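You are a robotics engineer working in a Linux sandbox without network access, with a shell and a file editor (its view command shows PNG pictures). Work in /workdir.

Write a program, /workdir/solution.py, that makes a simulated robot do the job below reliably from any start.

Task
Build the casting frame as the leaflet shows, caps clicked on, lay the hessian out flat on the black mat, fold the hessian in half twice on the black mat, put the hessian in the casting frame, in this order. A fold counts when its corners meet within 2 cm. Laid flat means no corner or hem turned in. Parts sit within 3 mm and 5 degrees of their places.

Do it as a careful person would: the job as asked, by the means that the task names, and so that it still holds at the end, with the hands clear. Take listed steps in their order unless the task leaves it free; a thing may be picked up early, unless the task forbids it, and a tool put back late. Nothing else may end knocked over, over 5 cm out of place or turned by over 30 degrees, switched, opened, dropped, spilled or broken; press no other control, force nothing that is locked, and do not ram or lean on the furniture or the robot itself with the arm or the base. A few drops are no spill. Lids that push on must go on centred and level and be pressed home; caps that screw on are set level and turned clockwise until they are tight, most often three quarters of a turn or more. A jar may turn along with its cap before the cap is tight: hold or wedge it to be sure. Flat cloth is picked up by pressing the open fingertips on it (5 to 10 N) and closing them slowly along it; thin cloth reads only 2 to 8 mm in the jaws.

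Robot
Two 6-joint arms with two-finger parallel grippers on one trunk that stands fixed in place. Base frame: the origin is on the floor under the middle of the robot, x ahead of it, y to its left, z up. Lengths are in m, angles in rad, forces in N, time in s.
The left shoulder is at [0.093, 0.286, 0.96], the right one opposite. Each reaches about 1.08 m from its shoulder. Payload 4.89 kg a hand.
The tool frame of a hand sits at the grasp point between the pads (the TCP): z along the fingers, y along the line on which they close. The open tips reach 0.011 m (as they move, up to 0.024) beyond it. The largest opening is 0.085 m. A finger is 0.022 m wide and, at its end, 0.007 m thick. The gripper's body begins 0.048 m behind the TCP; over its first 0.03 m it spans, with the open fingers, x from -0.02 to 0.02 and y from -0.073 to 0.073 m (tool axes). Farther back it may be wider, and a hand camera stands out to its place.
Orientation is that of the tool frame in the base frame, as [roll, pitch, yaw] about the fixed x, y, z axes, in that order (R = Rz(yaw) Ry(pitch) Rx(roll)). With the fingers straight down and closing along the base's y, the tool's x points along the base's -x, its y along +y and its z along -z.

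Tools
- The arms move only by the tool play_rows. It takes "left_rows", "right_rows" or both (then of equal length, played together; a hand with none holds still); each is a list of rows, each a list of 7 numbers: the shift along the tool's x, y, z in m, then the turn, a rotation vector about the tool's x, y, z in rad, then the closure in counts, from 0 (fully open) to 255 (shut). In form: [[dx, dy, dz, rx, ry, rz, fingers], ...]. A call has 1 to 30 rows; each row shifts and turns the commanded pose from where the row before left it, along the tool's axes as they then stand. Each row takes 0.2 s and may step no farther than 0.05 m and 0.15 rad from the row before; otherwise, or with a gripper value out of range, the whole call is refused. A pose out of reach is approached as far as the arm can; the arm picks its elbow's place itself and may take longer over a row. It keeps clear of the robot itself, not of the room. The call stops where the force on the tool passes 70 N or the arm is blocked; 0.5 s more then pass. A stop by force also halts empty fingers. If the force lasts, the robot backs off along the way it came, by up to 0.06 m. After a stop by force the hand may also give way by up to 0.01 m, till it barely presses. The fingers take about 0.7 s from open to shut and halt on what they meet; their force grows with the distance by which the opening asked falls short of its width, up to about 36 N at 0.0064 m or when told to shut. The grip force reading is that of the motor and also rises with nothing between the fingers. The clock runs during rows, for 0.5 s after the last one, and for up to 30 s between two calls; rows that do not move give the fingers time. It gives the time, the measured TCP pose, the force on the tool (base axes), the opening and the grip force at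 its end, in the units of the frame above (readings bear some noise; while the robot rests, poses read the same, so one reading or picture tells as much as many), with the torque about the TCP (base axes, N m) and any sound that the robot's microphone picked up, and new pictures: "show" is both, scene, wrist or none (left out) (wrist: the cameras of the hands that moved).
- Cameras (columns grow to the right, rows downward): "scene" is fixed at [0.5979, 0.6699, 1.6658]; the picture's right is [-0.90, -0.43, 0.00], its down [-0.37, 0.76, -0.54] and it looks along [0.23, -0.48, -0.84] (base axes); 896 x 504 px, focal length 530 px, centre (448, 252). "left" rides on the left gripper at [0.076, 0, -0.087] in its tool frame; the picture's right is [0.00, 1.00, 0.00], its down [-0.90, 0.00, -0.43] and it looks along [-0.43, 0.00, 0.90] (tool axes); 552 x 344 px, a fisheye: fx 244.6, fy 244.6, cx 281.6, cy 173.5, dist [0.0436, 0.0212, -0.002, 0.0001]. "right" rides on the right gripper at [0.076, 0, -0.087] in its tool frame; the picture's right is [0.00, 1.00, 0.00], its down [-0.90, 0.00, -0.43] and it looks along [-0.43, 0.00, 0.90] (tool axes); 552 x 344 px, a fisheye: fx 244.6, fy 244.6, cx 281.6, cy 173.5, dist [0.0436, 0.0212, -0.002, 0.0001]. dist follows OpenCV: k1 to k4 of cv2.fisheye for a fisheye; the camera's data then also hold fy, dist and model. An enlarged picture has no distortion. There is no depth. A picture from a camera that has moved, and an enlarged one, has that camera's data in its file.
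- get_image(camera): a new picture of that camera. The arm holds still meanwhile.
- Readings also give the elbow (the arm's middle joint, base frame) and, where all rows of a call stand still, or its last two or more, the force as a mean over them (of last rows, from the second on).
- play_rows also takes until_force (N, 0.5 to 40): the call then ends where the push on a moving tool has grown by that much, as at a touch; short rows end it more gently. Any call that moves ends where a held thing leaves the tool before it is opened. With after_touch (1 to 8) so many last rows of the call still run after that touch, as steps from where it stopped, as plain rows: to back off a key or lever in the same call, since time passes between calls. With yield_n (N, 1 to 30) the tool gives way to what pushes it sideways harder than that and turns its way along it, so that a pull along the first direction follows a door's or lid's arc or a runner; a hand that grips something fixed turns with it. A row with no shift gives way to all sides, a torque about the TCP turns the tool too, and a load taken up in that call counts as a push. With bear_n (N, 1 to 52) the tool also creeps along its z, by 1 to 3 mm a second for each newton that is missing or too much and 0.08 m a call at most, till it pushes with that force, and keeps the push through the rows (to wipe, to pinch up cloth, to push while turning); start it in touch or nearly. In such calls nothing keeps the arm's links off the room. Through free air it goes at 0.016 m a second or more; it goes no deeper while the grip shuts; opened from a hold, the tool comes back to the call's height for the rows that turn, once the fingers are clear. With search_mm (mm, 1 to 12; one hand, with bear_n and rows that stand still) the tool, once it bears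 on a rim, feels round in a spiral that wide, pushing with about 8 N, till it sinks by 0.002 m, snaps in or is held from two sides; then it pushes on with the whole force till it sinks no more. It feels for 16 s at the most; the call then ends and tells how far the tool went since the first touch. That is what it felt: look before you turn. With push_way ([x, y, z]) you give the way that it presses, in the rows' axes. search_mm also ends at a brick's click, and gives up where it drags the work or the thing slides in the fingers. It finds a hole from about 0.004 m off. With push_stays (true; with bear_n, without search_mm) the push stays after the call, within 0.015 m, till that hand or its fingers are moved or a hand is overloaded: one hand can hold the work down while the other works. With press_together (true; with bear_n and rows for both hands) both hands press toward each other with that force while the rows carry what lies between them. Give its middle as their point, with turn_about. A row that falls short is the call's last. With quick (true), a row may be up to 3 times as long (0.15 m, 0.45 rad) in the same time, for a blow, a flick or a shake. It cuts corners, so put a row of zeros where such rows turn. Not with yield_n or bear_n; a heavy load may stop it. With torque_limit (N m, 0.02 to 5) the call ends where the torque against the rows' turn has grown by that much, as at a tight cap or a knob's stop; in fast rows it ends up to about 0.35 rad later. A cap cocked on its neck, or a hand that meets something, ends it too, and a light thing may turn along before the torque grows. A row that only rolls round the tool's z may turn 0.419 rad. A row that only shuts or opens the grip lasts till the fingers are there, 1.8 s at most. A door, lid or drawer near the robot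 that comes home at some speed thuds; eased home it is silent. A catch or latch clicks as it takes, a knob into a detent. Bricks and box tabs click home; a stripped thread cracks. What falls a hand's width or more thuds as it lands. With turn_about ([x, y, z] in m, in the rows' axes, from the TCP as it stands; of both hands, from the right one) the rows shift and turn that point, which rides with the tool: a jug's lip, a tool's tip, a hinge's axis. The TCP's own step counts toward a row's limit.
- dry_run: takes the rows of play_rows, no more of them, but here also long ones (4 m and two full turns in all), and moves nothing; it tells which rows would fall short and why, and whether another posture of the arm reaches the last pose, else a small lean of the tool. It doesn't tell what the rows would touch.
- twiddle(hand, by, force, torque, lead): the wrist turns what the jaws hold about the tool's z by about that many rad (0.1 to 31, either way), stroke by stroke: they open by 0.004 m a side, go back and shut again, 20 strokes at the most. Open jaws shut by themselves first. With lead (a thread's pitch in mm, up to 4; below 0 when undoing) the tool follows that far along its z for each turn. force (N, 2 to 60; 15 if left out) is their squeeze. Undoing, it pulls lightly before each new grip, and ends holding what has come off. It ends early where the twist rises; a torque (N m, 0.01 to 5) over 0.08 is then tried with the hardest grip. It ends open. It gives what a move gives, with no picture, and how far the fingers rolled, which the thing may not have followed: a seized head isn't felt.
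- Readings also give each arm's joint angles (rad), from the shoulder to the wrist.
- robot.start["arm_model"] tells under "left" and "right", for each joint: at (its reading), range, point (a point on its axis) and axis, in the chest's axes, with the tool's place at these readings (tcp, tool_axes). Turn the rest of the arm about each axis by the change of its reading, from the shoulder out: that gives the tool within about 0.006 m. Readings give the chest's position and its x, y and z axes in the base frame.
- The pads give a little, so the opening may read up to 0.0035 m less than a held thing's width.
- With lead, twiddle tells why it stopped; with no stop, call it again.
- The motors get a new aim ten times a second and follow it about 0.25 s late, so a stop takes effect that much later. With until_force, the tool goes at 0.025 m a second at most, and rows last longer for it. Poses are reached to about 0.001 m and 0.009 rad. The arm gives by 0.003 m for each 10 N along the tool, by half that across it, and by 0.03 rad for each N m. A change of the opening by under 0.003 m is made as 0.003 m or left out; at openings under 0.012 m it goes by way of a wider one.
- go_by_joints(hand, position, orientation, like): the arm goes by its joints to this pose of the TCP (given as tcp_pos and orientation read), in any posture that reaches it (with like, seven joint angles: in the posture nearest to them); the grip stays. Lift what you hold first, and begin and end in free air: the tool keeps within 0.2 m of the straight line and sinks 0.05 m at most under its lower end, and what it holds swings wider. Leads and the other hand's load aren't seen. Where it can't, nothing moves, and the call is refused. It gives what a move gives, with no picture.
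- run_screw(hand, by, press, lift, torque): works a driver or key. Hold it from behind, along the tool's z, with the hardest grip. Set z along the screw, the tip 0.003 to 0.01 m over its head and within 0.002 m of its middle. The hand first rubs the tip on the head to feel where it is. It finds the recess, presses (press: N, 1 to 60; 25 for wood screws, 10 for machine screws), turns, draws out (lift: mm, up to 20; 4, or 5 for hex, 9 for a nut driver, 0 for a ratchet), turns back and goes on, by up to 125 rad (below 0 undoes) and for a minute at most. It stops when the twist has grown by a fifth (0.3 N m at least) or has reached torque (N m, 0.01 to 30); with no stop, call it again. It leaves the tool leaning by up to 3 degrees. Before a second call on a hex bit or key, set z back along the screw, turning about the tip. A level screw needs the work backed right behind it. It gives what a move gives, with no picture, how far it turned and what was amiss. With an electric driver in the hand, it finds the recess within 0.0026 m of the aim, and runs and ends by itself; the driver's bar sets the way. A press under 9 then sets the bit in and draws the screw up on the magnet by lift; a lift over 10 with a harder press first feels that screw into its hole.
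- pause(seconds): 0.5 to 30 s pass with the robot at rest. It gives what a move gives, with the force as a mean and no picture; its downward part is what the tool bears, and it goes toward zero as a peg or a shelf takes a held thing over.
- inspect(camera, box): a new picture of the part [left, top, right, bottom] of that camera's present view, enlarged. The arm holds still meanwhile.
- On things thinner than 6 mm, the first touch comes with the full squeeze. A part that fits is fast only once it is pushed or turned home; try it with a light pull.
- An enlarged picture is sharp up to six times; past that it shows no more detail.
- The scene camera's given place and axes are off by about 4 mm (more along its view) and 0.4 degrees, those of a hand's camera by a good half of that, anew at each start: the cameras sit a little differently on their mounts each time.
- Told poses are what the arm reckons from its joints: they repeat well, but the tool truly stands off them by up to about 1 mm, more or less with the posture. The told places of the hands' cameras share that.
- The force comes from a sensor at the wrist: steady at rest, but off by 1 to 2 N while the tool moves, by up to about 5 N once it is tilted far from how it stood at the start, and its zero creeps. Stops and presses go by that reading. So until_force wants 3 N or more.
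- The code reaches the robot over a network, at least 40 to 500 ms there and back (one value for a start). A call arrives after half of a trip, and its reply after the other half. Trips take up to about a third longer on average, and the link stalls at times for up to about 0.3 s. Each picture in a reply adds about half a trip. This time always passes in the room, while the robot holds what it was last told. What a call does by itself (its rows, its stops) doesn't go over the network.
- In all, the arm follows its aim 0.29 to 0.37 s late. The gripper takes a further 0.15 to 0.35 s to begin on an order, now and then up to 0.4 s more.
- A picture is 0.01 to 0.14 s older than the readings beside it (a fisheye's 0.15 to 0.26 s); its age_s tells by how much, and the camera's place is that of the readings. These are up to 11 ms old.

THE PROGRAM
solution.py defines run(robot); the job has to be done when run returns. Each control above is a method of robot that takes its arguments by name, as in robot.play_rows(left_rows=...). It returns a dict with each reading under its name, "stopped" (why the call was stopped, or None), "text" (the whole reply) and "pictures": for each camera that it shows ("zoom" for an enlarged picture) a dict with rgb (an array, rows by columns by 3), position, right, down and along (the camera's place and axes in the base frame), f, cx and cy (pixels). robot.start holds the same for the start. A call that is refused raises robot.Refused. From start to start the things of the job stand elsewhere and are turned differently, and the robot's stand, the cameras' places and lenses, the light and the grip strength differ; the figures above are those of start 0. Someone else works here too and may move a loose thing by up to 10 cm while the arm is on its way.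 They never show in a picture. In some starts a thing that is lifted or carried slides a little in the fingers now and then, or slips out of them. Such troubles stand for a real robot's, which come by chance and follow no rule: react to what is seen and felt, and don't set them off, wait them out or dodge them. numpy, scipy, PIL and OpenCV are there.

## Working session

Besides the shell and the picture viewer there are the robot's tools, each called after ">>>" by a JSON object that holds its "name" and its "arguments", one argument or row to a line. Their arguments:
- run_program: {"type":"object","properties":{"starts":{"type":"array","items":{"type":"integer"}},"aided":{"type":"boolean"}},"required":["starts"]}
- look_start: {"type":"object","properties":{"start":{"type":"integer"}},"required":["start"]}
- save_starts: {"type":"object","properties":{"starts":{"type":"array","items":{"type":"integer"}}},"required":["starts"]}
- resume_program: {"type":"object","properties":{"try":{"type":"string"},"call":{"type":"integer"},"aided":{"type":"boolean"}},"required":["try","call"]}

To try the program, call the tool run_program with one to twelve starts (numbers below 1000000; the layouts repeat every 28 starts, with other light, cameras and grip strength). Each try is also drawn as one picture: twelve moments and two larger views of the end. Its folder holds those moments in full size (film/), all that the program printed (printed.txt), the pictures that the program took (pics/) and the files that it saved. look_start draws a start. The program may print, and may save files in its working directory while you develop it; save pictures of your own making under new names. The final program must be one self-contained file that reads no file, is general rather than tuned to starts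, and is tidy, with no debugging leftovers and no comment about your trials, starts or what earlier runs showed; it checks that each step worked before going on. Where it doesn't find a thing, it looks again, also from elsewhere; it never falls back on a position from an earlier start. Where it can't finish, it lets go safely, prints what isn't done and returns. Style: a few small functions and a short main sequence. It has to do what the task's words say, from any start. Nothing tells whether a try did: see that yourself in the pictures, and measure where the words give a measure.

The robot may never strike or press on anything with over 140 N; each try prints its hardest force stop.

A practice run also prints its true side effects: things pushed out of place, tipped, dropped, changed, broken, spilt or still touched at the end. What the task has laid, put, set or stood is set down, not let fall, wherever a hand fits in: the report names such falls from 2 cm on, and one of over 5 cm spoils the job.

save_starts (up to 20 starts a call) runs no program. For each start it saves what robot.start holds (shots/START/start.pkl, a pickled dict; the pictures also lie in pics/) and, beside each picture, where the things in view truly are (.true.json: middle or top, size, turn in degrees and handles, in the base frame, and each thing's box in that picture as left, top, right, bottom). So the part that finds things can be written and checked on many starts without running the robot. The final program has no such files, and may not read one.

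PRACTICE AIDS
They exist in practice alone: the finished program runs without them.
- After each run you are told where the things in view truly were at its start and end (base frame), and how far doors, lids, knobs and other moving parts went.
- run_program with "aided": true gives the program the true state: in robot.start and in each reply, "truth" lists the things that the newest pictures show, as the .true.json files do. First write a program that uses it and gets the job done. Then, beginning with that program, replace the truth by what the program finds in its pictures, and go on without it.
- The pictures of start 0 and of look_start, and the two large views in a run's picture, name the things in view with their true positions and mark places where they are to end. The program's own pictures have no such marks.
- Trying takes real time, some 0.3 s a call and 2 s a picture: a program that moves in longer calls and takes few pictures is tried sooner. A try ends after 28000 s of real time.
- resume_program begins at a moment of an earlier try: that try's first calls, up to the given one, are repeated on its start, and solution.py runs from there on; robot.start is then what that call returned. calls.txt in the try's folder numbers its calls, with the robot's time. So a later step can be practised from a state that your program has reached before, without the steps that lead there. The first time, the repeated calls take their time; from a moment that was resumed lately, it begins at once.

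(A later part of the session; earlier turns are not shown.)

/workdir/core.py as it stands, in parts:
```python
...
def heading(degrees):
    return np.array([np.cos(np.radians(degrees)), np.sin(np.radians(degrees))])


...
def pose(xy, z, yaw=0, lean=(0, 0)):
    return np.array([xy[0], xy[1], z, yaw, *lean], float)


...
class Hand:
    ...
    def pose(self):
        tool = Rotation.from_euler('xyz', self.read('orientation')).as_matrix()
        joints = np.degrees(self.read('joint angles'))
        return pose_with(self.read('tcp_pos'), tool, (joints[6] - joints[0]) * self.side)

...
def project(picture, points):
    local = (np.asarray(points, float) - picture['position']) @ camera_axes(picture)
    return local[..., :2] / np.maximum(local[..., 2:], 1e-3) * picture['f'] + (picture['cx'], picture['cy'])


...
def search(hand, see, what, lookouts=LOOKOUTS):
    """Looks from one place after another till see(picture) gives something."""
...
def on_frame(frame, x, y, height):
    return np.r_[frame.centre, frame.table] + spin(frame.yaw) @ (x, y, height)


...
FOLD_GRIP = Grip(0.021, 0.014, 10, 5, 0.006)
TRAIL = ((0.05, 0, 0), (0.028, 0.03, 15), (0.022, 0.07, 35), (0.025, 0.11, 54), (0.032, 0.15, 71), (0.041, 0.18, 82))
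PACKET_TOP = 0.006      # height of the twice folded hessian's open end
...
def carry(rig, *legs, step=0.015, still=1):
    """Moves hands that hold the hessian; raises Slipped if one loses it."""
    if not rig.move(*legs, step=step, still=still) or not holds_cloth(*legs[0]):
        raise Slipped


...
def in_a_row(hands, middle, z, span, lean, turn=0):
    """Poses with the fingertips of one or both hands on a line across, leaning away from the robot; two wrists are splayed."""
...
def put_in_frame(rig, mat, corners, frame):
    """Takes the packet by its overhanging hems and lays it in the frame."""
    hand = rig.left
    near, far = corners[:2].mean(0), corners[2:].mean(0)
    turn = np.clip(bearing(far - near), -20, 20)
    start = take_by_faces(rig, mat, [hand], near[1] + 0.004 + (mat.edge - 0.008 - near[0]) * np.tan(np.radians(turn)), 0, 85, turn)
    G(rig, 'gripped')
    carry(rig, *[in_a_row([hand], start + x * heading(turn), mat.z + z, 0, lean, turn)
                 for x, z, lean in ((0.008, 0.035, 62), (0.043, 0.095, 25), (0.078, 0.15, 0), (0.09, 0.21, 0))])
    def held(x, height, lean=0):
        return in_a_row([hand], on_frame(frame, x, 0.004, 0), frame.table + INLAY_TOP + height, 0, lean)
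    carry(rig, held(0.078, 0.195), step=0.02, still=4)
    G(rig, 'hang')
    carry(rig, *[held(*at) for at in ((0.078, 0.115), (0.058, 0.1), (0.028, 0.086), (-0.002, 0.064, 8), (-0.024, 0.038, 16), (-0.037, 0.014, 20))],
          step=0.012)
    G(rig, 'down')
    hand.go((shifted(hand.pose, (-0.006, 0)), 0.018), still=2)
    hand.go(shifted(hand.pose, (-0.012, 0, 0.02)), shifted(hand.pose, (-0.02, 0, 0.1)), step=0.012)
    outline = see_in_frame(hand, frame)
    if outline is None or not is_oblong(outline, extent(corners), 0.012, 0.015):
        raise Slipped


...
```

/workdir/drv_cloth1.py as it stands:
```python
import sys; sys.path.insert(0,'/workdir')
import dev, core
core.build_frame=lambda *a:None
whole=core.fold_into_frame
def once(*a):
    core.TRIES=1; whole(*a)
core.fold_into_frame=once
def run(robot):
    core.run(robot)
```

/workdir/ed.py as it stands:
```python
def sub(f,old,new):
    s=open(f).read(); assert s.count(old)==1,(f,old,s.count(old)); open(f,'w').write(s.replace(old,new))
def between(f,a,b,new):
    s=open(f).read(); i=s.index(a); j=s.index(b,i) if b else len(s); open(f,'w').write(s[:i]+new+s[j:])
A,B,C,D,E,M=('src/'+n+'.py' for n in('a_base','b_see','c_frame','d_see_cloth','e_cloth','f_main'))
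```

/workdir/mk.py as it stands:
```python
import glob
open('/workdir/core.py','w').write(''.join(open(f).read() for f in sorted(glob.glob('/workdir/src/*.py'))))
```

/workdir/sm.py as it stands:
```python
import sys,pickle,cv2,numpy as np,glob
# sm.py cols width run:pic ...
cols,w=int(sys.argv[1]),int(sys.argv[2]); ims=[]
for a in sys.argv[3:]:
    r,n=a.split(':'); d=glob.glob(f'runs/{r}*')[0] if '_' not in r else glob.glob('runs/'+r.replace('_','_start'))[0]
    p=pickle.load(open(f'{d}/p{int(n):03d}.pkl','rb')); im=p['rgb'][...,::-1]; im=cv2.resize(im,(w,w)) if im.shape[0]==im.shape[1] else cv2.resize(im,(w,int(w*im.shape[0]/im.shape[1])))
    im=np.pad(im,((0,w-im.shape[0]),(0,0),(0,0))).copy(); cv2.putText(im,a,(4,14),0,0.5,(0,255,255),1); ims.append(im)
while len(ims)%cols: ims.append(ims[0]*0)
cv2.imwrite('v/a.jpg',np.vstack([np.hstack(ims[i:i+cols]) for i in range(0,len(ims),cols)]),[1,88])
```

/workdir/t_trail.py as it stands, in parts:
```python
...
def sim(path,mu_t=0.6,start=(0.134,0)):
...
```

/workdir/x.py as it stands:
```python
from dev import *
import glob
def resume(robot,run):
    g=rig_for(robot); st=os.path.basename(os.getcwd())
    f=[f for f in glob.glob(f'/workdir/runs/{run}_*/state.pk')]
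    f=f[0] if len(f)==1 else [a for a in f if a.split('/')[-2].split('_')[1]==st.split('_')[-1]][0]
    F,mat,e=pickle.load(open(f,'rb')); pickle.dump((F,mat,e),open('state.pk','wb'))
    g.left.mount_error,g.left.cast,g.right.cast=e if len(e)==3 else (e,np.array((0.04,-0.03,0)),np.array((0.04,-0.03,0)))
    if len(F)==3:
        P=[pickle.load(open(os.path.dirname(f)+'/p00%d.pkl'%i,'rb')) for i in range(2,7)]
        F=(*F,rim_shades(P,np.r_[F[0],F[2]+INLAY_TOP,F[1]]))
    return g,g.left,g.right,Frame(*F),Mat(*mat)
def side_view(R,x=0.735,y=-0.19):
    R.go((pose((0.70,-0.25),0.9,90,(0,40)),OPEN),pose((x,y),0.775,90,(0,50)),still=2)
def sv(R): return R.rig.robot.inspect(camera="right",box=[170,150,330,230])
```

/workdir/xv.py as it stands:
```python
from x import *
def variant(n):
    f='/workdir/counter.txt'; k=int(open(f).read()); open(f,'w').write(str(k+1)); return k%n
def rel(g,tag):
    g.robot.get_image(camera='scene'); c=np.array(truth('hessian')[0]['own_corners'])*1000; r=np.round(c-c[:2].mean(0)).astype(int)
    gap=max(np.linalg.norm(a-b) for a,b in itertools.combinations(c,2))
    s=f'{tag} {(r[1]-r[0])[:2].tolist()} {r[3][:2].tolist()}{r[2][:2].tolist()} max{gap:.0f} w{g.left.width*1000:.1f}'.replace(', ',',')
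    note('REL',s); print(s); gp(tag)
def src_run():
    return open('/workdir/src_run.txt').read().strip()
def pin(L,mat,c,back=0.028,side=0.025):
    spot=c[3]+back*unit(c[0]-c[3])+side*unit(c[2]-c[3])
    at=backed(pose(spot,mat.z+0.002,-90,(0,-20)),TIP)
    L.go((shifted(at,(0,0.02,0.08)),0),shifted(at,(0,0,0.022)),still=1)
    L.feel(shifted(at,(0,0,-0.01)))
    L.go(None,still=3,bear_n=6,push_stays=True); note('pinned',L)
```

>>> {"name": "resume_program", "arguments": {
  "try": "100_start116",
  "call": 102,
  "aided": true
}}

```text
start 116: the program ran to its end; ended at 328 s after 51 calls; force stops 0; side effects: none; picture: runs/113_start116/film.png
truly, at the start (base frame, m): long fence middle [0.937, 0.266, 0.759], turned -89.0 degrees; short fence middle [0.994, 0.053, 0.758], turned -89.0 degrees; long fence middle [1.011, 0.34, 0.758], turned -80.0 degrees; short fence middle [1.046, 0.035, 0.758], turned -92.0 degrees; pin cap middle [0.717, 0.454, 0.749], turned 26.0 degrees; pin cap middle [0.734, 0.499, 0.749], turned -10.0 degrees; pin cap middle [0.688, 0.491, 0.749], turned -3.0 degrees; pin cap middle [0.872, 0.452, 0.749], turned 25.0 degrees; hessian middle [0.782, -0.016, 0.759], its own corners [[0.764, 0.093, 0.743], [0.796, -0.004, 0.743], [0.867, -0.114, 0.743], [0.679, -0.031, 0.743]], 35% lying open; black mat top [0.785, -0.015, 0.742], turned -90.0 degrees; casting frame top [0.77, 0.305, 0.761], turned -90.0 degrees; red peg middle [0.79, -0.26, 0.748], turned -95.0 degrees
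truly, at the end (base frame, m): long fence middle [0.937, 0.266, 0.759], turned -89.0 degrees; short fence middle [0.994, 0.053, 0.758], turned -89.0 degrees; long fence middle [1.011, 0.34, 0.758], turned -80.0 degrees; short fence middle [1.046, 0.035, 0.758], turned -92.0 degrees; pin cap middle [0.717, 0.454, 0.749], turned 26.0 degrees; pin cap middle [0.734, 0.499, 0.749], turned -10.0 degrees; pin cap middle [0.688, 0.491, 0.749], turned -3.0 degrees; pin cap middle [0.872, 0.452, 0.749], turned 25.0 degrees; hessian middle [0.773, 0.305, 0.769], its own corners [[0.714, 0.369, 0.762], [0.726, 0.296, 0.762], [0.715, 0.368, 0.77], [0.715, 0.373, 0.764]], 26% lying open; black mat top [0.785, -0.015, 0.742], turned -90.0 degrees; casting frame top [0.77, 0.305, 0.761], turned -90.0 degrees; red peg middle [0.79, -0.26, 0.748], turned -95.0 degrees; yellow peg middle [0.85, -0.26, 0.748], turned -86.0 degrees; casting frame leaflet middle [1.172, 0.227, 0.873], turned -90.0 degrees; grey t-shirt middle [0.894, -0.53, 0.742], its own corners (two of the hem, then the upper outer ends) [[0.634, -0.712, 0.742], [0.634, -0.348, 0.743], [1.021, -0.255, 0.743], [1.021, -0.805, 0.743]], the middle of its top edge [1.118, -0.53, 0.742], 100% lying open
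fold2 [2,-4] [0,8][-8,10] max19 w85.0
long [2,-4] [3,8][-3,8] max17 w84.6
pinched [0,-2] [6,9][0,9] max17 w5.1
dragged [4,0] [-6,3][-6,-3] max16 w4.7
gripped [4,0] [-6,4][-8,-2] max16 w4.3
hang [-18,-12] [33,18][38,12] max52 w4.3
down [8,-74] [-5,39][-2,35] max77 w4.3
frame [12,-72] [-5,40][-5,36] max78 w84.6
```

```bash
cd /workdir; grep -E "pinch [LR]|GAPS (dragged|released|gripped)|excess|faces|oblong|\*" runs/113_start116/log.txt | cut -c1-230 | head -30
```

```text
[6 p3 7s] excess -0.0067
[12 p4 21s] excess -0.0018
[16 p6 25s] oblong [[ 0.7031  0.0287] [ 0.7065 -0.1041] [ 0.849  -0.1075] [ 0.849   0.0313]] [0.1442 0.1358] 0.9937 0.0071 0.0018
[22 p6 55s] pinch L[ 0.7286 -0.037   0.7708][-88.5   9.8   0.4] F[-0.7, 0.2, 1.3] T[-0.05, 0.01, -0.03] w=0.0051
[25 p8 87s] GAPS dragged 01:3 02:13 03:7 12:15 13:10 23:8 c [[580, -95, 741], [583, -95, 740], [575, -98, 753], [576, -92, 747]] 0.2400 0.7640
[30 p9 101s] GAPS released 01:3 02:12 03:8 12:15 13:10 23:8 c [[580, -98, 741], [582, -97, 739], [574, -100, 752], [575, -94, 746]] 0.2700 0.7550
[33 p10 108s] excess 0.0021
[37 p11 116s] oblong [[ 0.5736 -0.0927] [ 0.5599 -0.2356] [ 0.688  -0.247 ] [ 0.7073 -0.1054]] [0.1315 0.1432] 1.0017 0.0050 0.0042
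[40 p11 130s] faces L[ 0.5573 -0.1594  0.7452][-95.1  84.7  -7.7] F[-0.7, 1.6, 0.1] T[0.04, -0.04, -0.27] w=0.0043
[41 p12 131s] GAPS gripped 01:3 02:13 03:7 12:15 13:9 23:8 c [[578, -98, 741], [581, -97, 740], [572, -99, 753], [574, -94, 746]] 0.2700 0.7560
[50 p15 243s] oblong [[0.7147 0.3695] [0.71   0.2328] [0.8424 0.2364] [0.839  0.3753]] [0.1285 0.1379] 0.9975 0.0060 0.0054
```

```bash
cd /workdir && for d in runs/09[0348]_* runs/100_* runs/11[13]_*; do python3 - $d <<'EOF'
import sys,re,ast,numpy as np,os
d=sys.argv[1]; out=[]
if os.path.exists(d+'/log.txt'):
  for l in open(d+'/log.txt'):
    m=re.search(r'GAPS (gripped|hang|down).* c (\[\[.*\]\])',l)
    if 'faces L' in l: f=re.search(r'L\[ ?([-\d.]+) +([-\d.]+).*w=(\S+)',l)
    if m:
        c=np.array(ast.literal_eval(m[2]))
        if m[1]=='gripped': out.append(f'gy{float(f[2])*1000:.0f} w{f[3][3:]} c1{c[1][:2].tolist()}')
        elif m[1]=='hang': out.append('hang '+str((c[[1,0,3,2]]-c.mean(0).round()).astype(int).tolist()))
        else: out.append('down01 %d'%np.linalg.norm(c[0]-c[1]))
if out: print(d[5:],' '.join(out).replace(', ',','))
EOF
done; tail -3 runs/113_start116/calls.txt; grep -n "^14[0-4]" runs/113_start116/calls.txt | cut -c1-150
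```

```text
090_start100 gy-66 w312 c1[598,-25]
090_start101 gy-66 w04 c1[599,-19] hang [[-7,-3,-2],[-6,-4,0],[4,2,2],[8,4,-1]] down01 4
090_start102 gy-76 w044 c1[573,-19] hang [[-13,0,-3],[-12,1,-2],[10,1,1],[14,-3,2]] down01 4
090_start103 gy-88 w044 c1[568,-32] hang [[-14,-4,0],[-14,1,1],[12,2,-2],[15,-1,2]] down01 5
090_start104 gy-75 w044 c1[587,-23] hang [[-11,1,0],[-9,0,2],[11,8,-7],[10,-8,6]] down01 3
090_start105 gy-81 w041 c1[567,-27] hang [[-17,-4,2],[-14,-1,2],[13,4,-1],[19,-1,-2]] down01 3
090_start106 gy-80 w044 c1[576,-26] hang [[-9,-2,-3],[-8,-2,0],[5,4,1],[11,0,1]] down01 3
090_start107 gy-93 w04 c1[572,-33] hang [[-12,-3,-7],[-12,1,-6],[10,3,6],[15,-3,6]] down01 3
093_start100 gy-78 w045 c1[582,-21] hang [[-5,8,-5],[-3,9,-3],[6,3,-3],[4,-21,10]] down01 5
093_start101 gy-90 w044 c1[567,-34] hang [[-23,-3,-3],[-16,4,-3],[18,0,3],[20,-2,4]] down01 3
093_start104 gy-85 w044 c1[584,-26] hang [[-9,2,0],[-1,0,0],[3,-2,-1],[8,-2,2]] down01 9
093_start108 gy-77 w044 c1[569,-23] hang [[-15,-4,-2],[-15,-2,-1],[11,5,0],[17,1,1]] down01 3
093_start110 gy-98 w039 c1[567,-40] hang [[-16,-2,-1],[-13,2,-2],[12,2,-1],[18,-2,3]] down01 2
093_start111 gy-99 w046 c1[566,-44] hang [[-24,-5,0],[-8,1,0],[13,4,-1],[19,-1,1]] down01 6
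093_start98 gy-89 w04 c1[566,-30] hang [[-13,-3,-2],[-13,0,0],[11,4,-2],[16,1,2]] down01 4
094_start104 gy-119 w052 c1[574,-63] hang [[-15,2,2],[-10,2,2],[12,3,-7],[12,-5,2]] down01 5
098_start100 gy-128 w039 c1[562,-68] hang [[-17,-2,0],[-16,2,1],[8,5,0],[26,-6,1]] down01 3
098_start101 gy-132 w04 c1[561,-73] hang [[-12,-2,-4],[-11,1,-4],[8,3,2],[14,-2,5]] down01 3
098_start104 gy-133 w044 c1[564,-71] hang [[-13,0,-4],[-12,1,-1],[9,1,3],[15,-2,2]] down01 2
098_start106 gy-139 w069 c1[579,-87] hang [[-17,-4,-15],[-17,-2,-15],[-2,8,7],[36,0,24]] down01 2
098_start109 gy-132 w04 c1[561,-72] hang [[-22,-12,-9],[-15,-3,-4],[3,9,2],[34,7,9]] down01 7
098_start110 gy-129 w039 c1[562,-68] hang [[-13,-1,-4],[-12,0,-2],[10,2,2],[15,-2,3]] down01 2
098_start111 gy-130 w084 c1[571,-81] hang [[-16,-8,-19],[-15,-5,-12],[5,2,14],[28,11,15]] down01 7
098_start112 gy-131 w04 c1[583,-75] hang [[-67,-64,-98],[2,10,9],[20,23,41],[44,33,49]] down01 70
100_start106 gy-142 w048 c1[564,-90] hang [[-31,-14,-7],[-7,9,-3],[16,9,2],[23,-4,9]] down01 18
100_start111 gy-130 w046 c1[572,-70] hang [[-10,-2,-4],[-8,0,-2],[8,1,1],[11,0,4]] down01 3
100_start112 gy-131 w04 c1[569,-71] hang [[-12,1,-1],[-9,2,-2],[9,3,1],[12,-4,1]] down01 2
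100_start113 gy-126 w048 c1[570,-63] hang [[-29,-6,-3],[-13,2,-1],[9,8,1],[32,-5,4]] down01 5
100_start115 gy-116 w042 c1[590,-58] hang [[-12,2,2],[-4,0,0],[7,-2,-1],[10,-2,1]] down01 2
100_start116 gy-126 w031 c1[579,-65] hang [[-3,3,28],[-51,-51,-119],[48,22,52],[6,25,40]] down01 26
111_start116 gy-125 w043 c1[581,-56] hang [[-26,-1,-5],[-12,7,-3],[16,13,-4],[21,-21,13]] down01 2
113_start116 gy-159 w043 c1[581,-97] hang [[-27,-14,-6],[-9,-1,0],[15,10,0],[20,5,4]] down01 75
151 328.1 s play_rows
152 328.2 s inspect
153 328.4 s get_image
140:140 297.6 s play_rows
141:141 299.4 s play_rows
142:142 302.9 s play_rows
143:143 302.9 s get_image
144:144 307.9 s play_rows
```

```bash
cd /workdir && cat > solution.py <<'EOF'
import sys; sys.path.insert(0,'/workdir')
from xv import *
def run(robot):
    g,L,R,F,mat=resume(robot,'100'); hand=L; rig=g; frame=F
    L.opening=0
    start=np.array((mat.edge-0.01,-0.163)); turn=-7.7
    def s(t,r=45):
        P=L.pose[:3]+(0.01,0.02,-0.06)
        if not hasattr(D,'sc'): D.sc=robot.get_image(camera='scene')['pictures']['scene']
        u,v=project(D.sc,P); g.robot.inspect(camera='scene',box=[int(b) for b in (u-60,v-60,u+60,min(503,v+60))]); gp(t); rel(g,t)
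    for x, z, lean in ((0.008, 0.035, 62), (0.043, 0.095, 25), (0.078, 0.15, 0), (0.09, 0.21, 0)):
        carry(rig, in_a_row([hand], start + x * heading(turn), mat.z + z, 0, lean, turn)); s('up')
    def held(x, height, lean=0):
        return in_a_row([hand], on_frame(frame, x, 0.004, 0), frame.table + INLAY_TOP + height, 0, lean)
    carry(rig, held(0.078, 0.195), step=0.02, still=4); s('hang')
    for at in ((0.078, 0.115), (0.058, 0.1), (0.028, 0.086), (-0.002, 0.064, 8), (-0.024, 0.038, 16), (-0.037, 0.014, 20)):
        carry(rig, held(*at), step=0.012); s('down')
EOF
```

```text
(no output)
```

>>> {"name": "resume_program", "arguments": {
  "try": "113_start116",
  "call": 143,
  "aided": true
}}

```text
start 116: the program ran to its end; ended at 331 s after 34 calls; force stops 0; side effects: scrim is still touched; picture: runs/114_start116/film.png
truly, at the start (base frame, m): long fence middle [0.937, 0.266, 0.759], turned -89.0 degrees; short fence middle [0.994, 0.053, 0.758], turned -89.0 degrees; long fence middle [1.011, 0.34, 0.758], turned -80.0 degrees; short fence middle [1.046, 0.035, 0.758], turned -92.0 degrees; pin cap middle [0.717, 0.454, 0.749], turned 26.0 degrees; pin cap middle [0.734, 0.499, 0.749], turned -10.0 degrees; pin cap middle [0.688, 0.491, 0.749], turned -3.0 degrees; pin cap middle [0.872, 0.452, 0.749], turned 25.0 degrees; hessian middle [0.782, -0.016, 0.759], its own corners [[0.764, 0.093, 0.743], [0.796, -0.004, 0.743], [0.867, -0.114, 0.743], [0.679, -0.031, 0.743]], 35% lying open; black mat top [0.785, -0.015, 0.742], turned -90.0 degrees; casting frame top [0.77, 0.305, 0.761], turned -90.0 degrees; red peg middle [0.79, -0.26, 0.748], turned -95.0 degrees
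truly, at the end (base frame, m): long fence middle [0.937, 0.266, 0.759], turned -89.0 degrees; short fence middle [0.994, 0.053, 0.758], turned -89.0 degrees; long fence middle [1.011, 0.34, 0.758], turned -80.0 degrees; short fence middle [1.046, 0.035, 0.758], turned -92.0 degrees; pin cap middle [0.717, 0.454, 0.749], turned 26.0 degrees; pin cap middle [0.734, 0.499, 0.749], turned -10.0 degrees; pin cap middle [0.688, 0.491, 0.749], turned -3.0 degrees; pin cap middle [0.872, 0.452, 0.749], turned 25.0 degrees; hessian middle [0.774, 0.306, 0.77], its own corners [[0.718, 0.372, 0.775], [0.727, 0.297, 0.763], [0.721, 0.37, 0.782], [0.718, 0.374, 0.776]], 25% lying open; black mat top [0.785, -0.015, 0.742], turned -90.0 degrees; casting frame top [0.77, 0.305, 0.761], turned -90.0 degrees; red peg middle [0.79, -0.26, 0.748], turned -95.0 degrees; yellow peg middle [0.85, -0.26, 0.748], turned -86.0 degrees; grey t-shirt middle [0.894, -0.53, 0.742], its own corners (two of the hem, then the upper outer ends) [[0.634, -0.712, 0.742], [0.634, -0.348, 0.743], [1.021, -0.255, 0.743], [1.021, -0.805, 0.743]], the middle of its top edge [1.118, -0.53, 0.742], 100% lying open; casting frame leaflet middle [1.172, 0.227, 0.873], turned -90.0 degrees
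up [0,0] [3,12][7,8] max40 w4.3
up [-8,-6] [26,14][30,9] max47 w4.3
up [-16,-6] [32,8][36,2] max45 w4.3
up [-16,-6] [33,9][36,3] max45 w4.3
hang [-12,-8] [32,14][36,10] max45 w4.3
down [-20,-16] [35,18][39,14] max54 w4.3
down [-22,-20] [32,20][37,16] max56 w4.3
down [-36,-40] [34,22][38,16] max72 w4.3
down [-28,-58] [22,32][29,26] max81 w4.3
down [-10,-70] [9,38][14,33] max83 w4.3
down [8,-76] [-4,40][-2,36] max78 w4.3
```

```bash
cd /workdir; python3 sm.py 4 330 $(for i in 1 3 5 7 9 11 13 15 17 19 21; do echo 114_116:$i; done)
```

```text
(no output)
```

View /workdir/v/a.jpg

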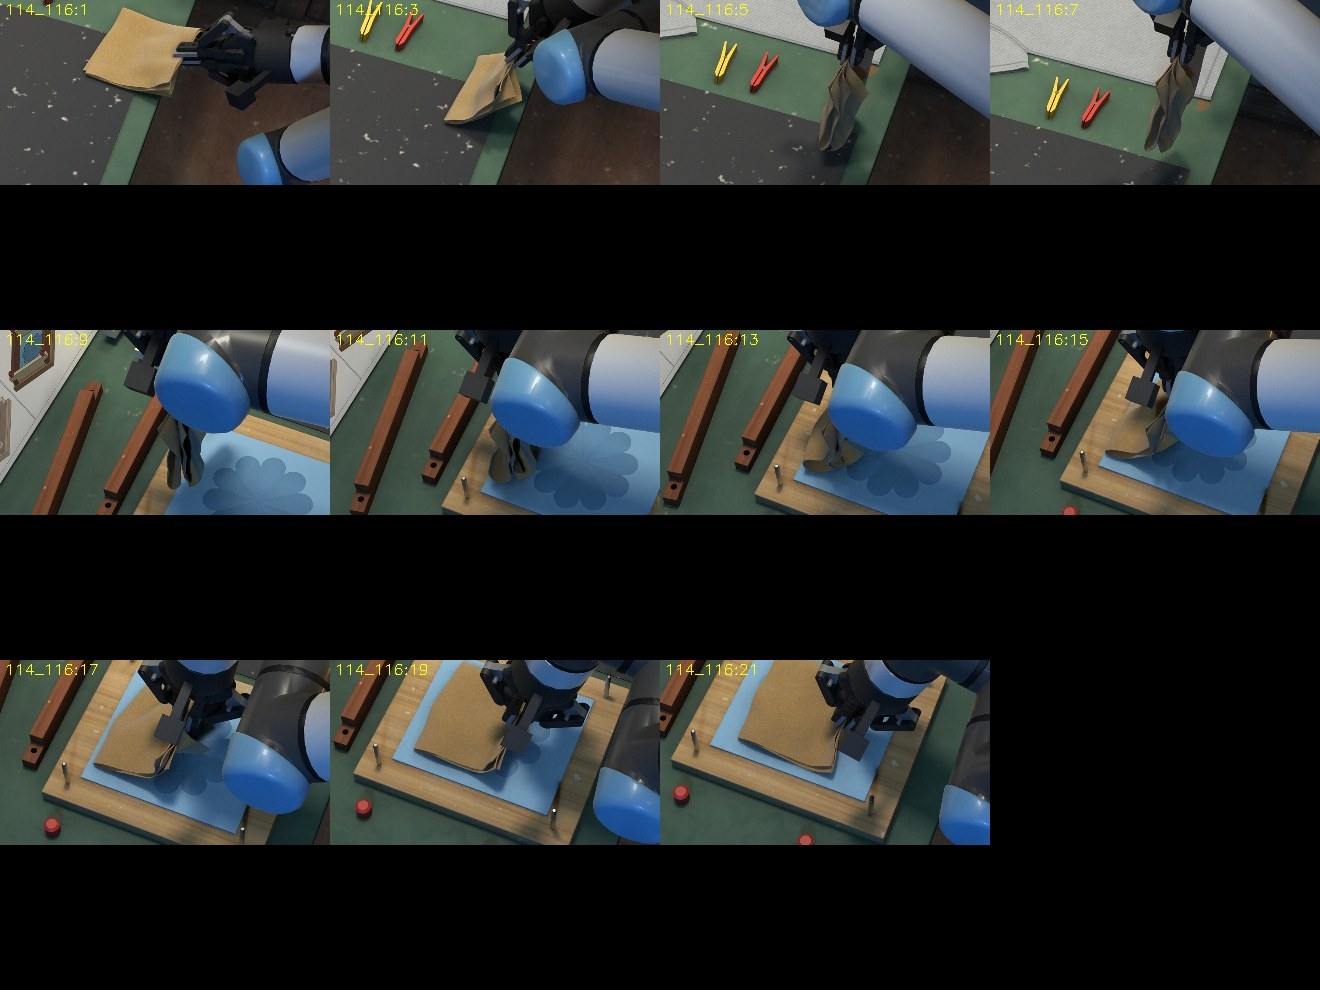

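```bash
cd /workdir && for r in 095 096 097 099; do echo "== $r"; tail -n +4 runs/${r}_*/solution.py | cut -c1-200 | head -14; grep -h GAPS runs/${r}_*/log.txt | sed 's/^.*GAPS//' | cut -c1-150 | tail -5; done; sed -n 130,143p runs/113_start116/calls.txt | tr '\n' ';'
```

```text
== 095
    q=quadrangle(o); u=unit(q[2]+q[3]-q[0]-q[1]); a,b=((o-q.mean(0))@np.array([u,(-u[1],u[0])]).T).T
    return np.array([1000*np.ptp(a[abs(b-y)<0.005]) for y in(-0.055,-0.03,0,0.03,0.05)]).round(1)
def run(robot):
    g,L,R,F,mat=resume(robot,'090')
    o=see_in_frame(L,F); note('W',W(o)); gp('frame')
    for d,back in ((-0.009,0.012),(0.009,0.012),(-0.009,0.04),(0.009,0.04)):
        q=quadrangle(o)
        touch(g,{L:pose(q[3]-(back+0.004,0.045),F.table+INLAY_TOP+0.02,0)},0.04)
        L.go(shifted(L.pose,(d,0)),step=0.003,still=1,bear_n=4); rise(L,0.84)
        o=see_in_frame(L,F); note('W',d,back,W(o)); gp('frame')
 frame 01:1 02:17 03:20 12:17 13:20 23:9 c [[704, 368, 763], [704, 369, 762], [716, 367, 775], [720, 375, 774]] 0.2800 0.7860
 frame 01:1 02:17 03:21 12:17 13:20 23:9 c [[696, 367, 763], [697, 368, 762], [709, 366, 775], [712, 375, 774]] 0.2900 0.7860
 frame 01:1 02:18 03:21 12:18 13:21 23:8 c [[703, 369, 763], [704, 369, 762], [717, 368, 775], [720, 376, 774]] 0.2800 0.7870
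 frame 01:1 02:17 03:21 12:17 13:20 23:8 c [[696, 368, 763], [697, 369, 762], [709, 368, 775], [712, 376, 774]] 0.2800 0.7860
 frame 01:1 02:18 03:21 12:18 13:20 23:7 c [[704, 370, 763], [705, 371, 762], [718, 370, 775], [721, 377, 774]] 0.2800 0.7870
== 096
    q=quadrangle(o); u=unit(q[2]+q[3]-q[0]-q[1]); a,b=((o-q.mean(0))@np.array([u,(-u[1],u[0])]).T).T
    return np.array([1000*np.ptp(a[abs(b-y)<0.005]) for y in(-0.055,-0.03,0,0.03,0.05)]).round(1)
def faces(rig, mat, hands, y, span, lean, turn=0):
    clearance=0.008
    place = np.array((mat.edge - clearance - 0.014 * abs(heading(turn)[1]), y))
    around = in_a_row(hands, place + (0.007 + 0.03 * heading(lean)[0], 0), mat.z - 0.003, span, lean, turn)
    behind = {hand: backed(at, 0.055) for hand, at in around.items()}
    above = {hand: (at, 0.06) for hand, at in in_a_row(hands, place - (0.06, 0), mat.z + 0.13, span + 0.1, 40).items()}
    rig.move(above, behind, still=1) and rig.move(around, step=0.015, still=1)
    def at(x,z,lean,o): return {hand: (a, o) for hand, a in in_a_row(hands, place+x*heading(turn), mat.z + z, span, lean, turn).items()}
    rig.move(at(0,0.006,lean,0.02),at(0.005,0.016,62,0.02),at(0.011,0.021,45,0.02),jaw=0.006,turn=5,still=1)
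    G(rig,'bent')
    rig.move(at(0.011,0.021,45,0),jaw=0.004,still=2); note('faces',*hands)
    return place+0.003*heading(turn)
 bent 01:2 02:13 03:10 12:15 13:12 23:10 c [[577, -63, 759], [577, -64, 757], [582, -66, 771], [584, -58, 765]] 0.2600 0.7770
 gripped 01:2 02:25 03:23 12:28 13:26 23:8 c [[582, -67, 763], [580, -67, 761], [598, -69, 783], [600, -62, 778]] 0.2500 0.7830
 hang 01:2 02:23 03:23 12:25 13:25 23:10 c [[844, 369, 967], [842, 369, 967], [867, 363, 969], [867, 370, 961]] 0.0800 0.9710
 down 01:6 02:11 03:13 12:18 13:18 23:11 c [[718, 367, 784], [714, 365, 779], [728, 368, 790], [728, 376, 782]] 0.2700 0.7970
 frame 01:2 02:15 03:18 12:16 13:19 23:9 c [[706, 368, 764], [707, 368, 762], [716, 367, 776], [720, 375, 774]] 0.2900 0.7850
== 097
    g,L,R,F,mat=resume(robot,'090')
    c=np.array([[ 0.5723,-0.0544],[ 0.5643,-0.1966],[ 0.683,-0.2101],[ 0.7106,-0.0729]])
    try: put_in_frame(g,mat,c,F)
    except Slipped: note('SLIPPED')
    gp('frame')
 gripped 01:3 02:6 03:5 12:9 13:7 23:11 c [[573, -63, 744], [573, -63, 741], [569, -67, 748], [575, -58, 746]] 0.2600 0.7670
 hang 01:2 02:6 03:7 12:7 13:9 23:10 c [[849, 368, 967], [847, 368, 969], [853, 364, 969], [853, 373, 964]] 0.0800 0.9700
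 down 01:8 02:6 03:5 12:11 13:11 23:10 c [[729, 368, 785], [721, 366, 785], [731, 364, 790], [730, 373, 784]] 0.1800 0.8100
 frame 01:3 02:12 03:17 12:15 13:20 23:9 c [[707, 365, 764], [705, 364, 762], [716, 366, 773], [720, 374, 771]] 0.1900 0.8030
== 099
    along = corners[0] - corners[1]
    at = pose(corners[0] - mid * unit(along) + inset * heading(bearing(along) - 90), mat.z + 0.02, bearing(along) - 90)
    hand.go((shifted(at, (0, 0, 0.06)), opening), shifted(at, (0, 0, 0.03)))
    hand.go(at, step=0.008, still=1)
    hand.go(None, still=10, bear_n=force)
    note('pressed', mid,inset,force,hand)
    rise(hand, mat.z + 0.09)
def run(robot):
    g,L,R,F,mat=resume(robot,'090')
    c=quadrangle(survey(g,mat,np.array((0.775,-0.035)),0.19)); gp('fold2')
    side_view(R); sv(R)
    for a in ((0.055,0.018,30),(0.05,0.018,12,0.03),(0.05,0.008,12,0.07),(0.05,0.028,12,0.07),(0.035,0.012,30,0.045)):
        press(L,mat,c,*a); sv(R); gp('after')
 after 01:3 02:13 03:11 12:13 13:11 23:2 c [[839, 26, 744], [841, 24, 743], [847, 25, 755], [846, 26, 753]] 0.2500 0.7720
 after 01:3 02:12 03:11 12:13 13:11 23:3 c [[839, 26, 744], [841, 24, 743], [844, 28, 755], [846, 27, 753]] 0.2500 0.7710
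 after 01:3 02:12 03:10 12:13 13:11 23:3 c [[839, 26, 744], [841, 24, 743], [844, 29, 755], [845, 27, 753]] 0.2600 0.7690
 after 01:3 02:12 03:10 12:13 13:10 23:3 c [[839, 26, 744], [841, 24, 743], [845, 29, 755], [845, 27, 752]] 0.2600 0.7690
 after 01:3 02:13 03:9 12:14 13:10 23:3 c [[839, 26, 744], [841, 24, 743], [843, 29, 756], [843, 27, 753]] 0.2700 0.7650
130 274.6 s play_rows;131 276.1 s play_rows;132 276.2 s inspect;133 280.4 s play_rows;134 283.6 s play_rows;135 283.6 s inspect;136 284.8 s play_rows;137 288.3 s play_rows;138 292.2 s play_rows;139 292.3 s inspect;140 297.6 s play_rows;141 299.4 s play_rows;142 302.9 s play_rows;143 302.9 s get_image;
```

```bash
cd /workdir && for d in runs/089_* runs/09[03478]_* runs/100_* runs/11[13]_*; do python3 - $d <<'EOF'
import sys,re,ast,numpy as np,os
d=sys.argv[1]; out=[]
if os.path.exists(d+'/log.txt'):
  for l in open(d+'/log.txt'):
    m=re.search(r'GAPS (gripped|hang|frame).* c (\[\[.*\]\]) (\S+) (\S+)',l)
    if 'faces L' in l: f=re.search(r'L\[ ?([-\d.]+) +([-\d.]+).*w=(\S+)',l)
    if m:
        c=np.array(ast.literal_eval(m[2]))
        if m[1]=='gripped': out.append(f'd{c[0][1]-float(f[2])*1000:.0f} top{m[4][2:5]}')
        elif m[1]=='hang': out.append('flare %d'%np.linalg.norm(c[1]-c[2]))
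        else: out.append(f'max {max(np.linalg.norm(a-b) for a in c for b in c):.0f} open{m[3][1:4]} top{m[4][2:5]}'); break
if len(out)==3: print(d[5:],' '.join(out))
EOF
done | column -c 160; grep -n "near\[1\] +" solution_089.py
```

```text
1239:    start = take_by_faces(rig, mat, [hand], near[1] + 0.006 + (mat.edge - 0.008 - near[0]) * np.tan(np.radians(turn)), 0, 85, turn)bash: column: command not found
Exception ignored on flushing sys.stdout:
BrokenPipeError: [Errno 32] Broken pipe
Exception ignored on flushing sys.stdout:
BrokenPipeError: [Errno 32] Broken pipe
Exception ignored on flushing sys.stdout:
BrokenPipeError: [Errno 32] Broken pipe
Exception ignored on flushing sys.stdout:
BrokenPipeError: [Errno 32] Broken pipe
Exception ignored on flushing sys.stdout:
BrokenPipeError: [Errno 32] Broken pipe
Exception ignored on flushing sys.stdout:
BrokenPipeError: [Errno 32] Broken pipe
Exception ignored on flushing sys.stdout:
BrokenPipeError: [Errno 32] Broken pipe
Exception ignored on flushing sys.stdout:
BrokenPipeError: [Errno 32] Broken pipe
Exception ignored on flushing sys.stdout:
BrokenPipeError: [Errno 32] Broken pipe
Exception ignored on flushing sys.stdout:
BrokenPipeError: [Errno 32] Broken pipe
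Exception ignored on flushing sys.stdout:
BrokenPipeError: [Errno 32] Broken pipe
Exception ignored on flushing sys.stdout:
BrokenPipeError: [Errno 32] Broken pipe
Exception ignored on flushing sys.stdout:
BrokenPipeError: [Errno 32] Broken pipe
Exception ignored on flushing sys.stdout:
BrokenPipeError: [Errno 32] Broken pipe
Exception ignored on flushing sys.stdout:
BrokenPipeError: [Errno 32] Broken pipe
Exception ignored on flushing sys.stdout:
BrokenPipeError: [Errno 32] Broken pipe
Exception ignored on flushing sys.stdout:
BrokenPipeError: [Errno 32] Broken pipe
Exception ignored on flushing sys.stdout:
BrokenPipeError: [Errno 32] Broken pipe
Exception ignored on flushing sys.stdout:
BrokenPipeError: [Errno 32] Broken pipe
Exception ignored on flushing sys.stdout:
BrokenPipeError: [Errno 32] Broken pipe
Exception ignored on flushing sys.stdout:
BrokenPipeError: [Errno 32] Broken pipe
Exception ignored on flushing sys.stdout:
BrokenPipeError: [Errno 32] Broken pipe
Exception ignored on flushing sys.stdout:
BrokenPipeError: [Errno 32] Broken pipe
Exception ignored on flushing sys.stdout:
BrokenPipeError: [Errno 32] Broken pipe
Exception ignored on flushing sys.stdout:
BrokenPipeError: [Errno 32] Broken pipe
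Exception ignored on flushing sys.stdout:
BrokenPipeError: [Errno 32] Broken pipe
Exception ignored on flushing sys.stdout:
BrokenPipeError: [Errno 32] Broken pipe
Exception ignored on flushing sys.stdout:
BrokenPipeError: [Errno 32] Broken pipe
```

```bash
cd /workdir && cat > t_grip.py <<'EOF'
import sys,re,ast,numpy as np,os,glob
res=[]
for d in sorted(sum((glob.glob(f'runs/{r}_*') for r in sys.argv[1:]),[])):
  out=[]
  if not os.path.exists(d+'/log.txt'): continue
  dist=0
  for l in open(d+'/log.txt'):
    m=re.search(r'GAPS (gripped|hang|frame).* c (\[\[.*\]\]) (\S+) (\S+)',l)
    if 'faces L' in l: f=re.search(r'L\[ ?([-\d.]+) +([-\d.]+).*w=(\S+)',l)
    if m:
        c=np.array(ast.literal_eval(m[2]))
        if m[1]=='gripped': dist=c[0][1]-float(f[2])*1000; out.append(f'd{dist:.0f} t{m[4][2:5]}')
        elif m[1]=='hang': out.append('fl%d'%np.linalg.norm(c[1]-c[2]))
        else: out.append(f'max{max(np.linalg.norm(a-b) for a in c for b in c):.0f} o{m[3][2:4]} t{m[4][2:5]}'); break
  if len(out)==3: res.append((dist,d[5:].replace('_start','_')+' '+' '.join(out)))
for _,r in sorted(res): print(r)
EOF
python3 t_grip.py 090 093 094 097 098 100 111 113
```

```text
097_104 d33 t767 fl7 max20 o19 t803
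098_112 d46 t767 fl208 max93 o26 t792
090_101 d48 t768 fl16 max17 o26 t781
090_106 d53 t763 fl20 max14 o27 t784
093_111 d55 t759 fl43 max16 o26 t781
094_104 d56 t765 fl27 max21 o28 t786
090_105 d56 t759 fl36 max15 o28 t781
100_115 d57 t772 fl22 max17 o26 t784
093_108 d57 t760 fl32 max12 o27 t780
090_102 d58 t759 fl27 max13 o26 t781
093_100 d58 t764 fl33 max27 o28 t782
093_101 d59 t765 fl43 max12 o26 t789
100_112 d60 t763 fl24 max12 o26 t790
098_101 d60 t758 fl27 max11 o27 t781
093_110 d61 t760 fl34 max12 o27 t781
090_103 d61 t755 fl29 max13 o27 t780
100_111 d61 t759 fl22 max9 o27 t780
113_116 d61 t756 fl51 max78 o26 t782
098_100 d62 t758 fl43 max15 o28 t780
098_110 d62 t759 fl28 max12 o28 t780
100_106 d62 t758 fl57 max14 o27 t780
093_98 d63 t754 fl29 max11 o27 t780
098_104 d63 t760 fl28 max11 o28 t780
090_107 d63 t761 fl29 max15 o28 t780
100_113 d64 t758 fl61 max11 o26 t779
098_109 d64 t759 fl61 max15 o28 t778
100_116 d64 t766 fl26 max75 o28 t784
111_116 d69 t765 fl54 max37 o28 t782
```

```bash
cd /workdir && python3 - <<'EOF'
from t_trail import *
for mu in (1,0.6):
    print(sim(((0.05,0),(0.028,0.03),(0.022,0.07),(0.025,0.11),(0.032,0.15),(0.041,0.18)),mu))
    print(sim(((0.045,0),(0.025,0.03),(0.02,0.07),(0.023,0.11),(0.031,0.15),(0.041,0.195)),mu))
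from ed import *
sub(E,"TRAIL = ((0.05, 0, 0), (0.028, 0.03, 15), (0.022, 0.07, 35), (0.025, 0.11, 54), (0.032, 0.15, 71), (0.041, 0.18, 82))","# The way of the fold that draws the packet, from the table's edge and along it, and how far the trailing packet has turned\nTRAIL = ((0.045, 0, 0), (0.025, 0.03, 15), (0.02, 0.07, 36), (0.023, 0.11, 55), (0.031, 0.15, 72), (0.041, 0.195, 85))")
sub(E,"near[1] + 0.004 + (mat.edge","near[1] + 0.016 + (mat.edge")
EOF
python3 mk.py; cp drv_cloth1.py solution.py
```

```text
[(0, -50, -168), (17, -9, -122), (37, 16, -78), (56, 27, -38), (72, 28, -8), (83, 22, 7)]
[(0, -45, -163), (17, -6, -119), (37, 18, -75), (56, 29, -36), (73, 29, -6), (86, 22, 13)]
[(0, -50, -168), (17, -9, -122), (38, 16, -77), (57, 28, -36), (74, 29, -3), (86, 22, 14)]
[(0, -45, -163), (17, -6, -119), (38, 18, -75), (57, 30, -34), (75, 30, -1), (89, 22, 21)]
```

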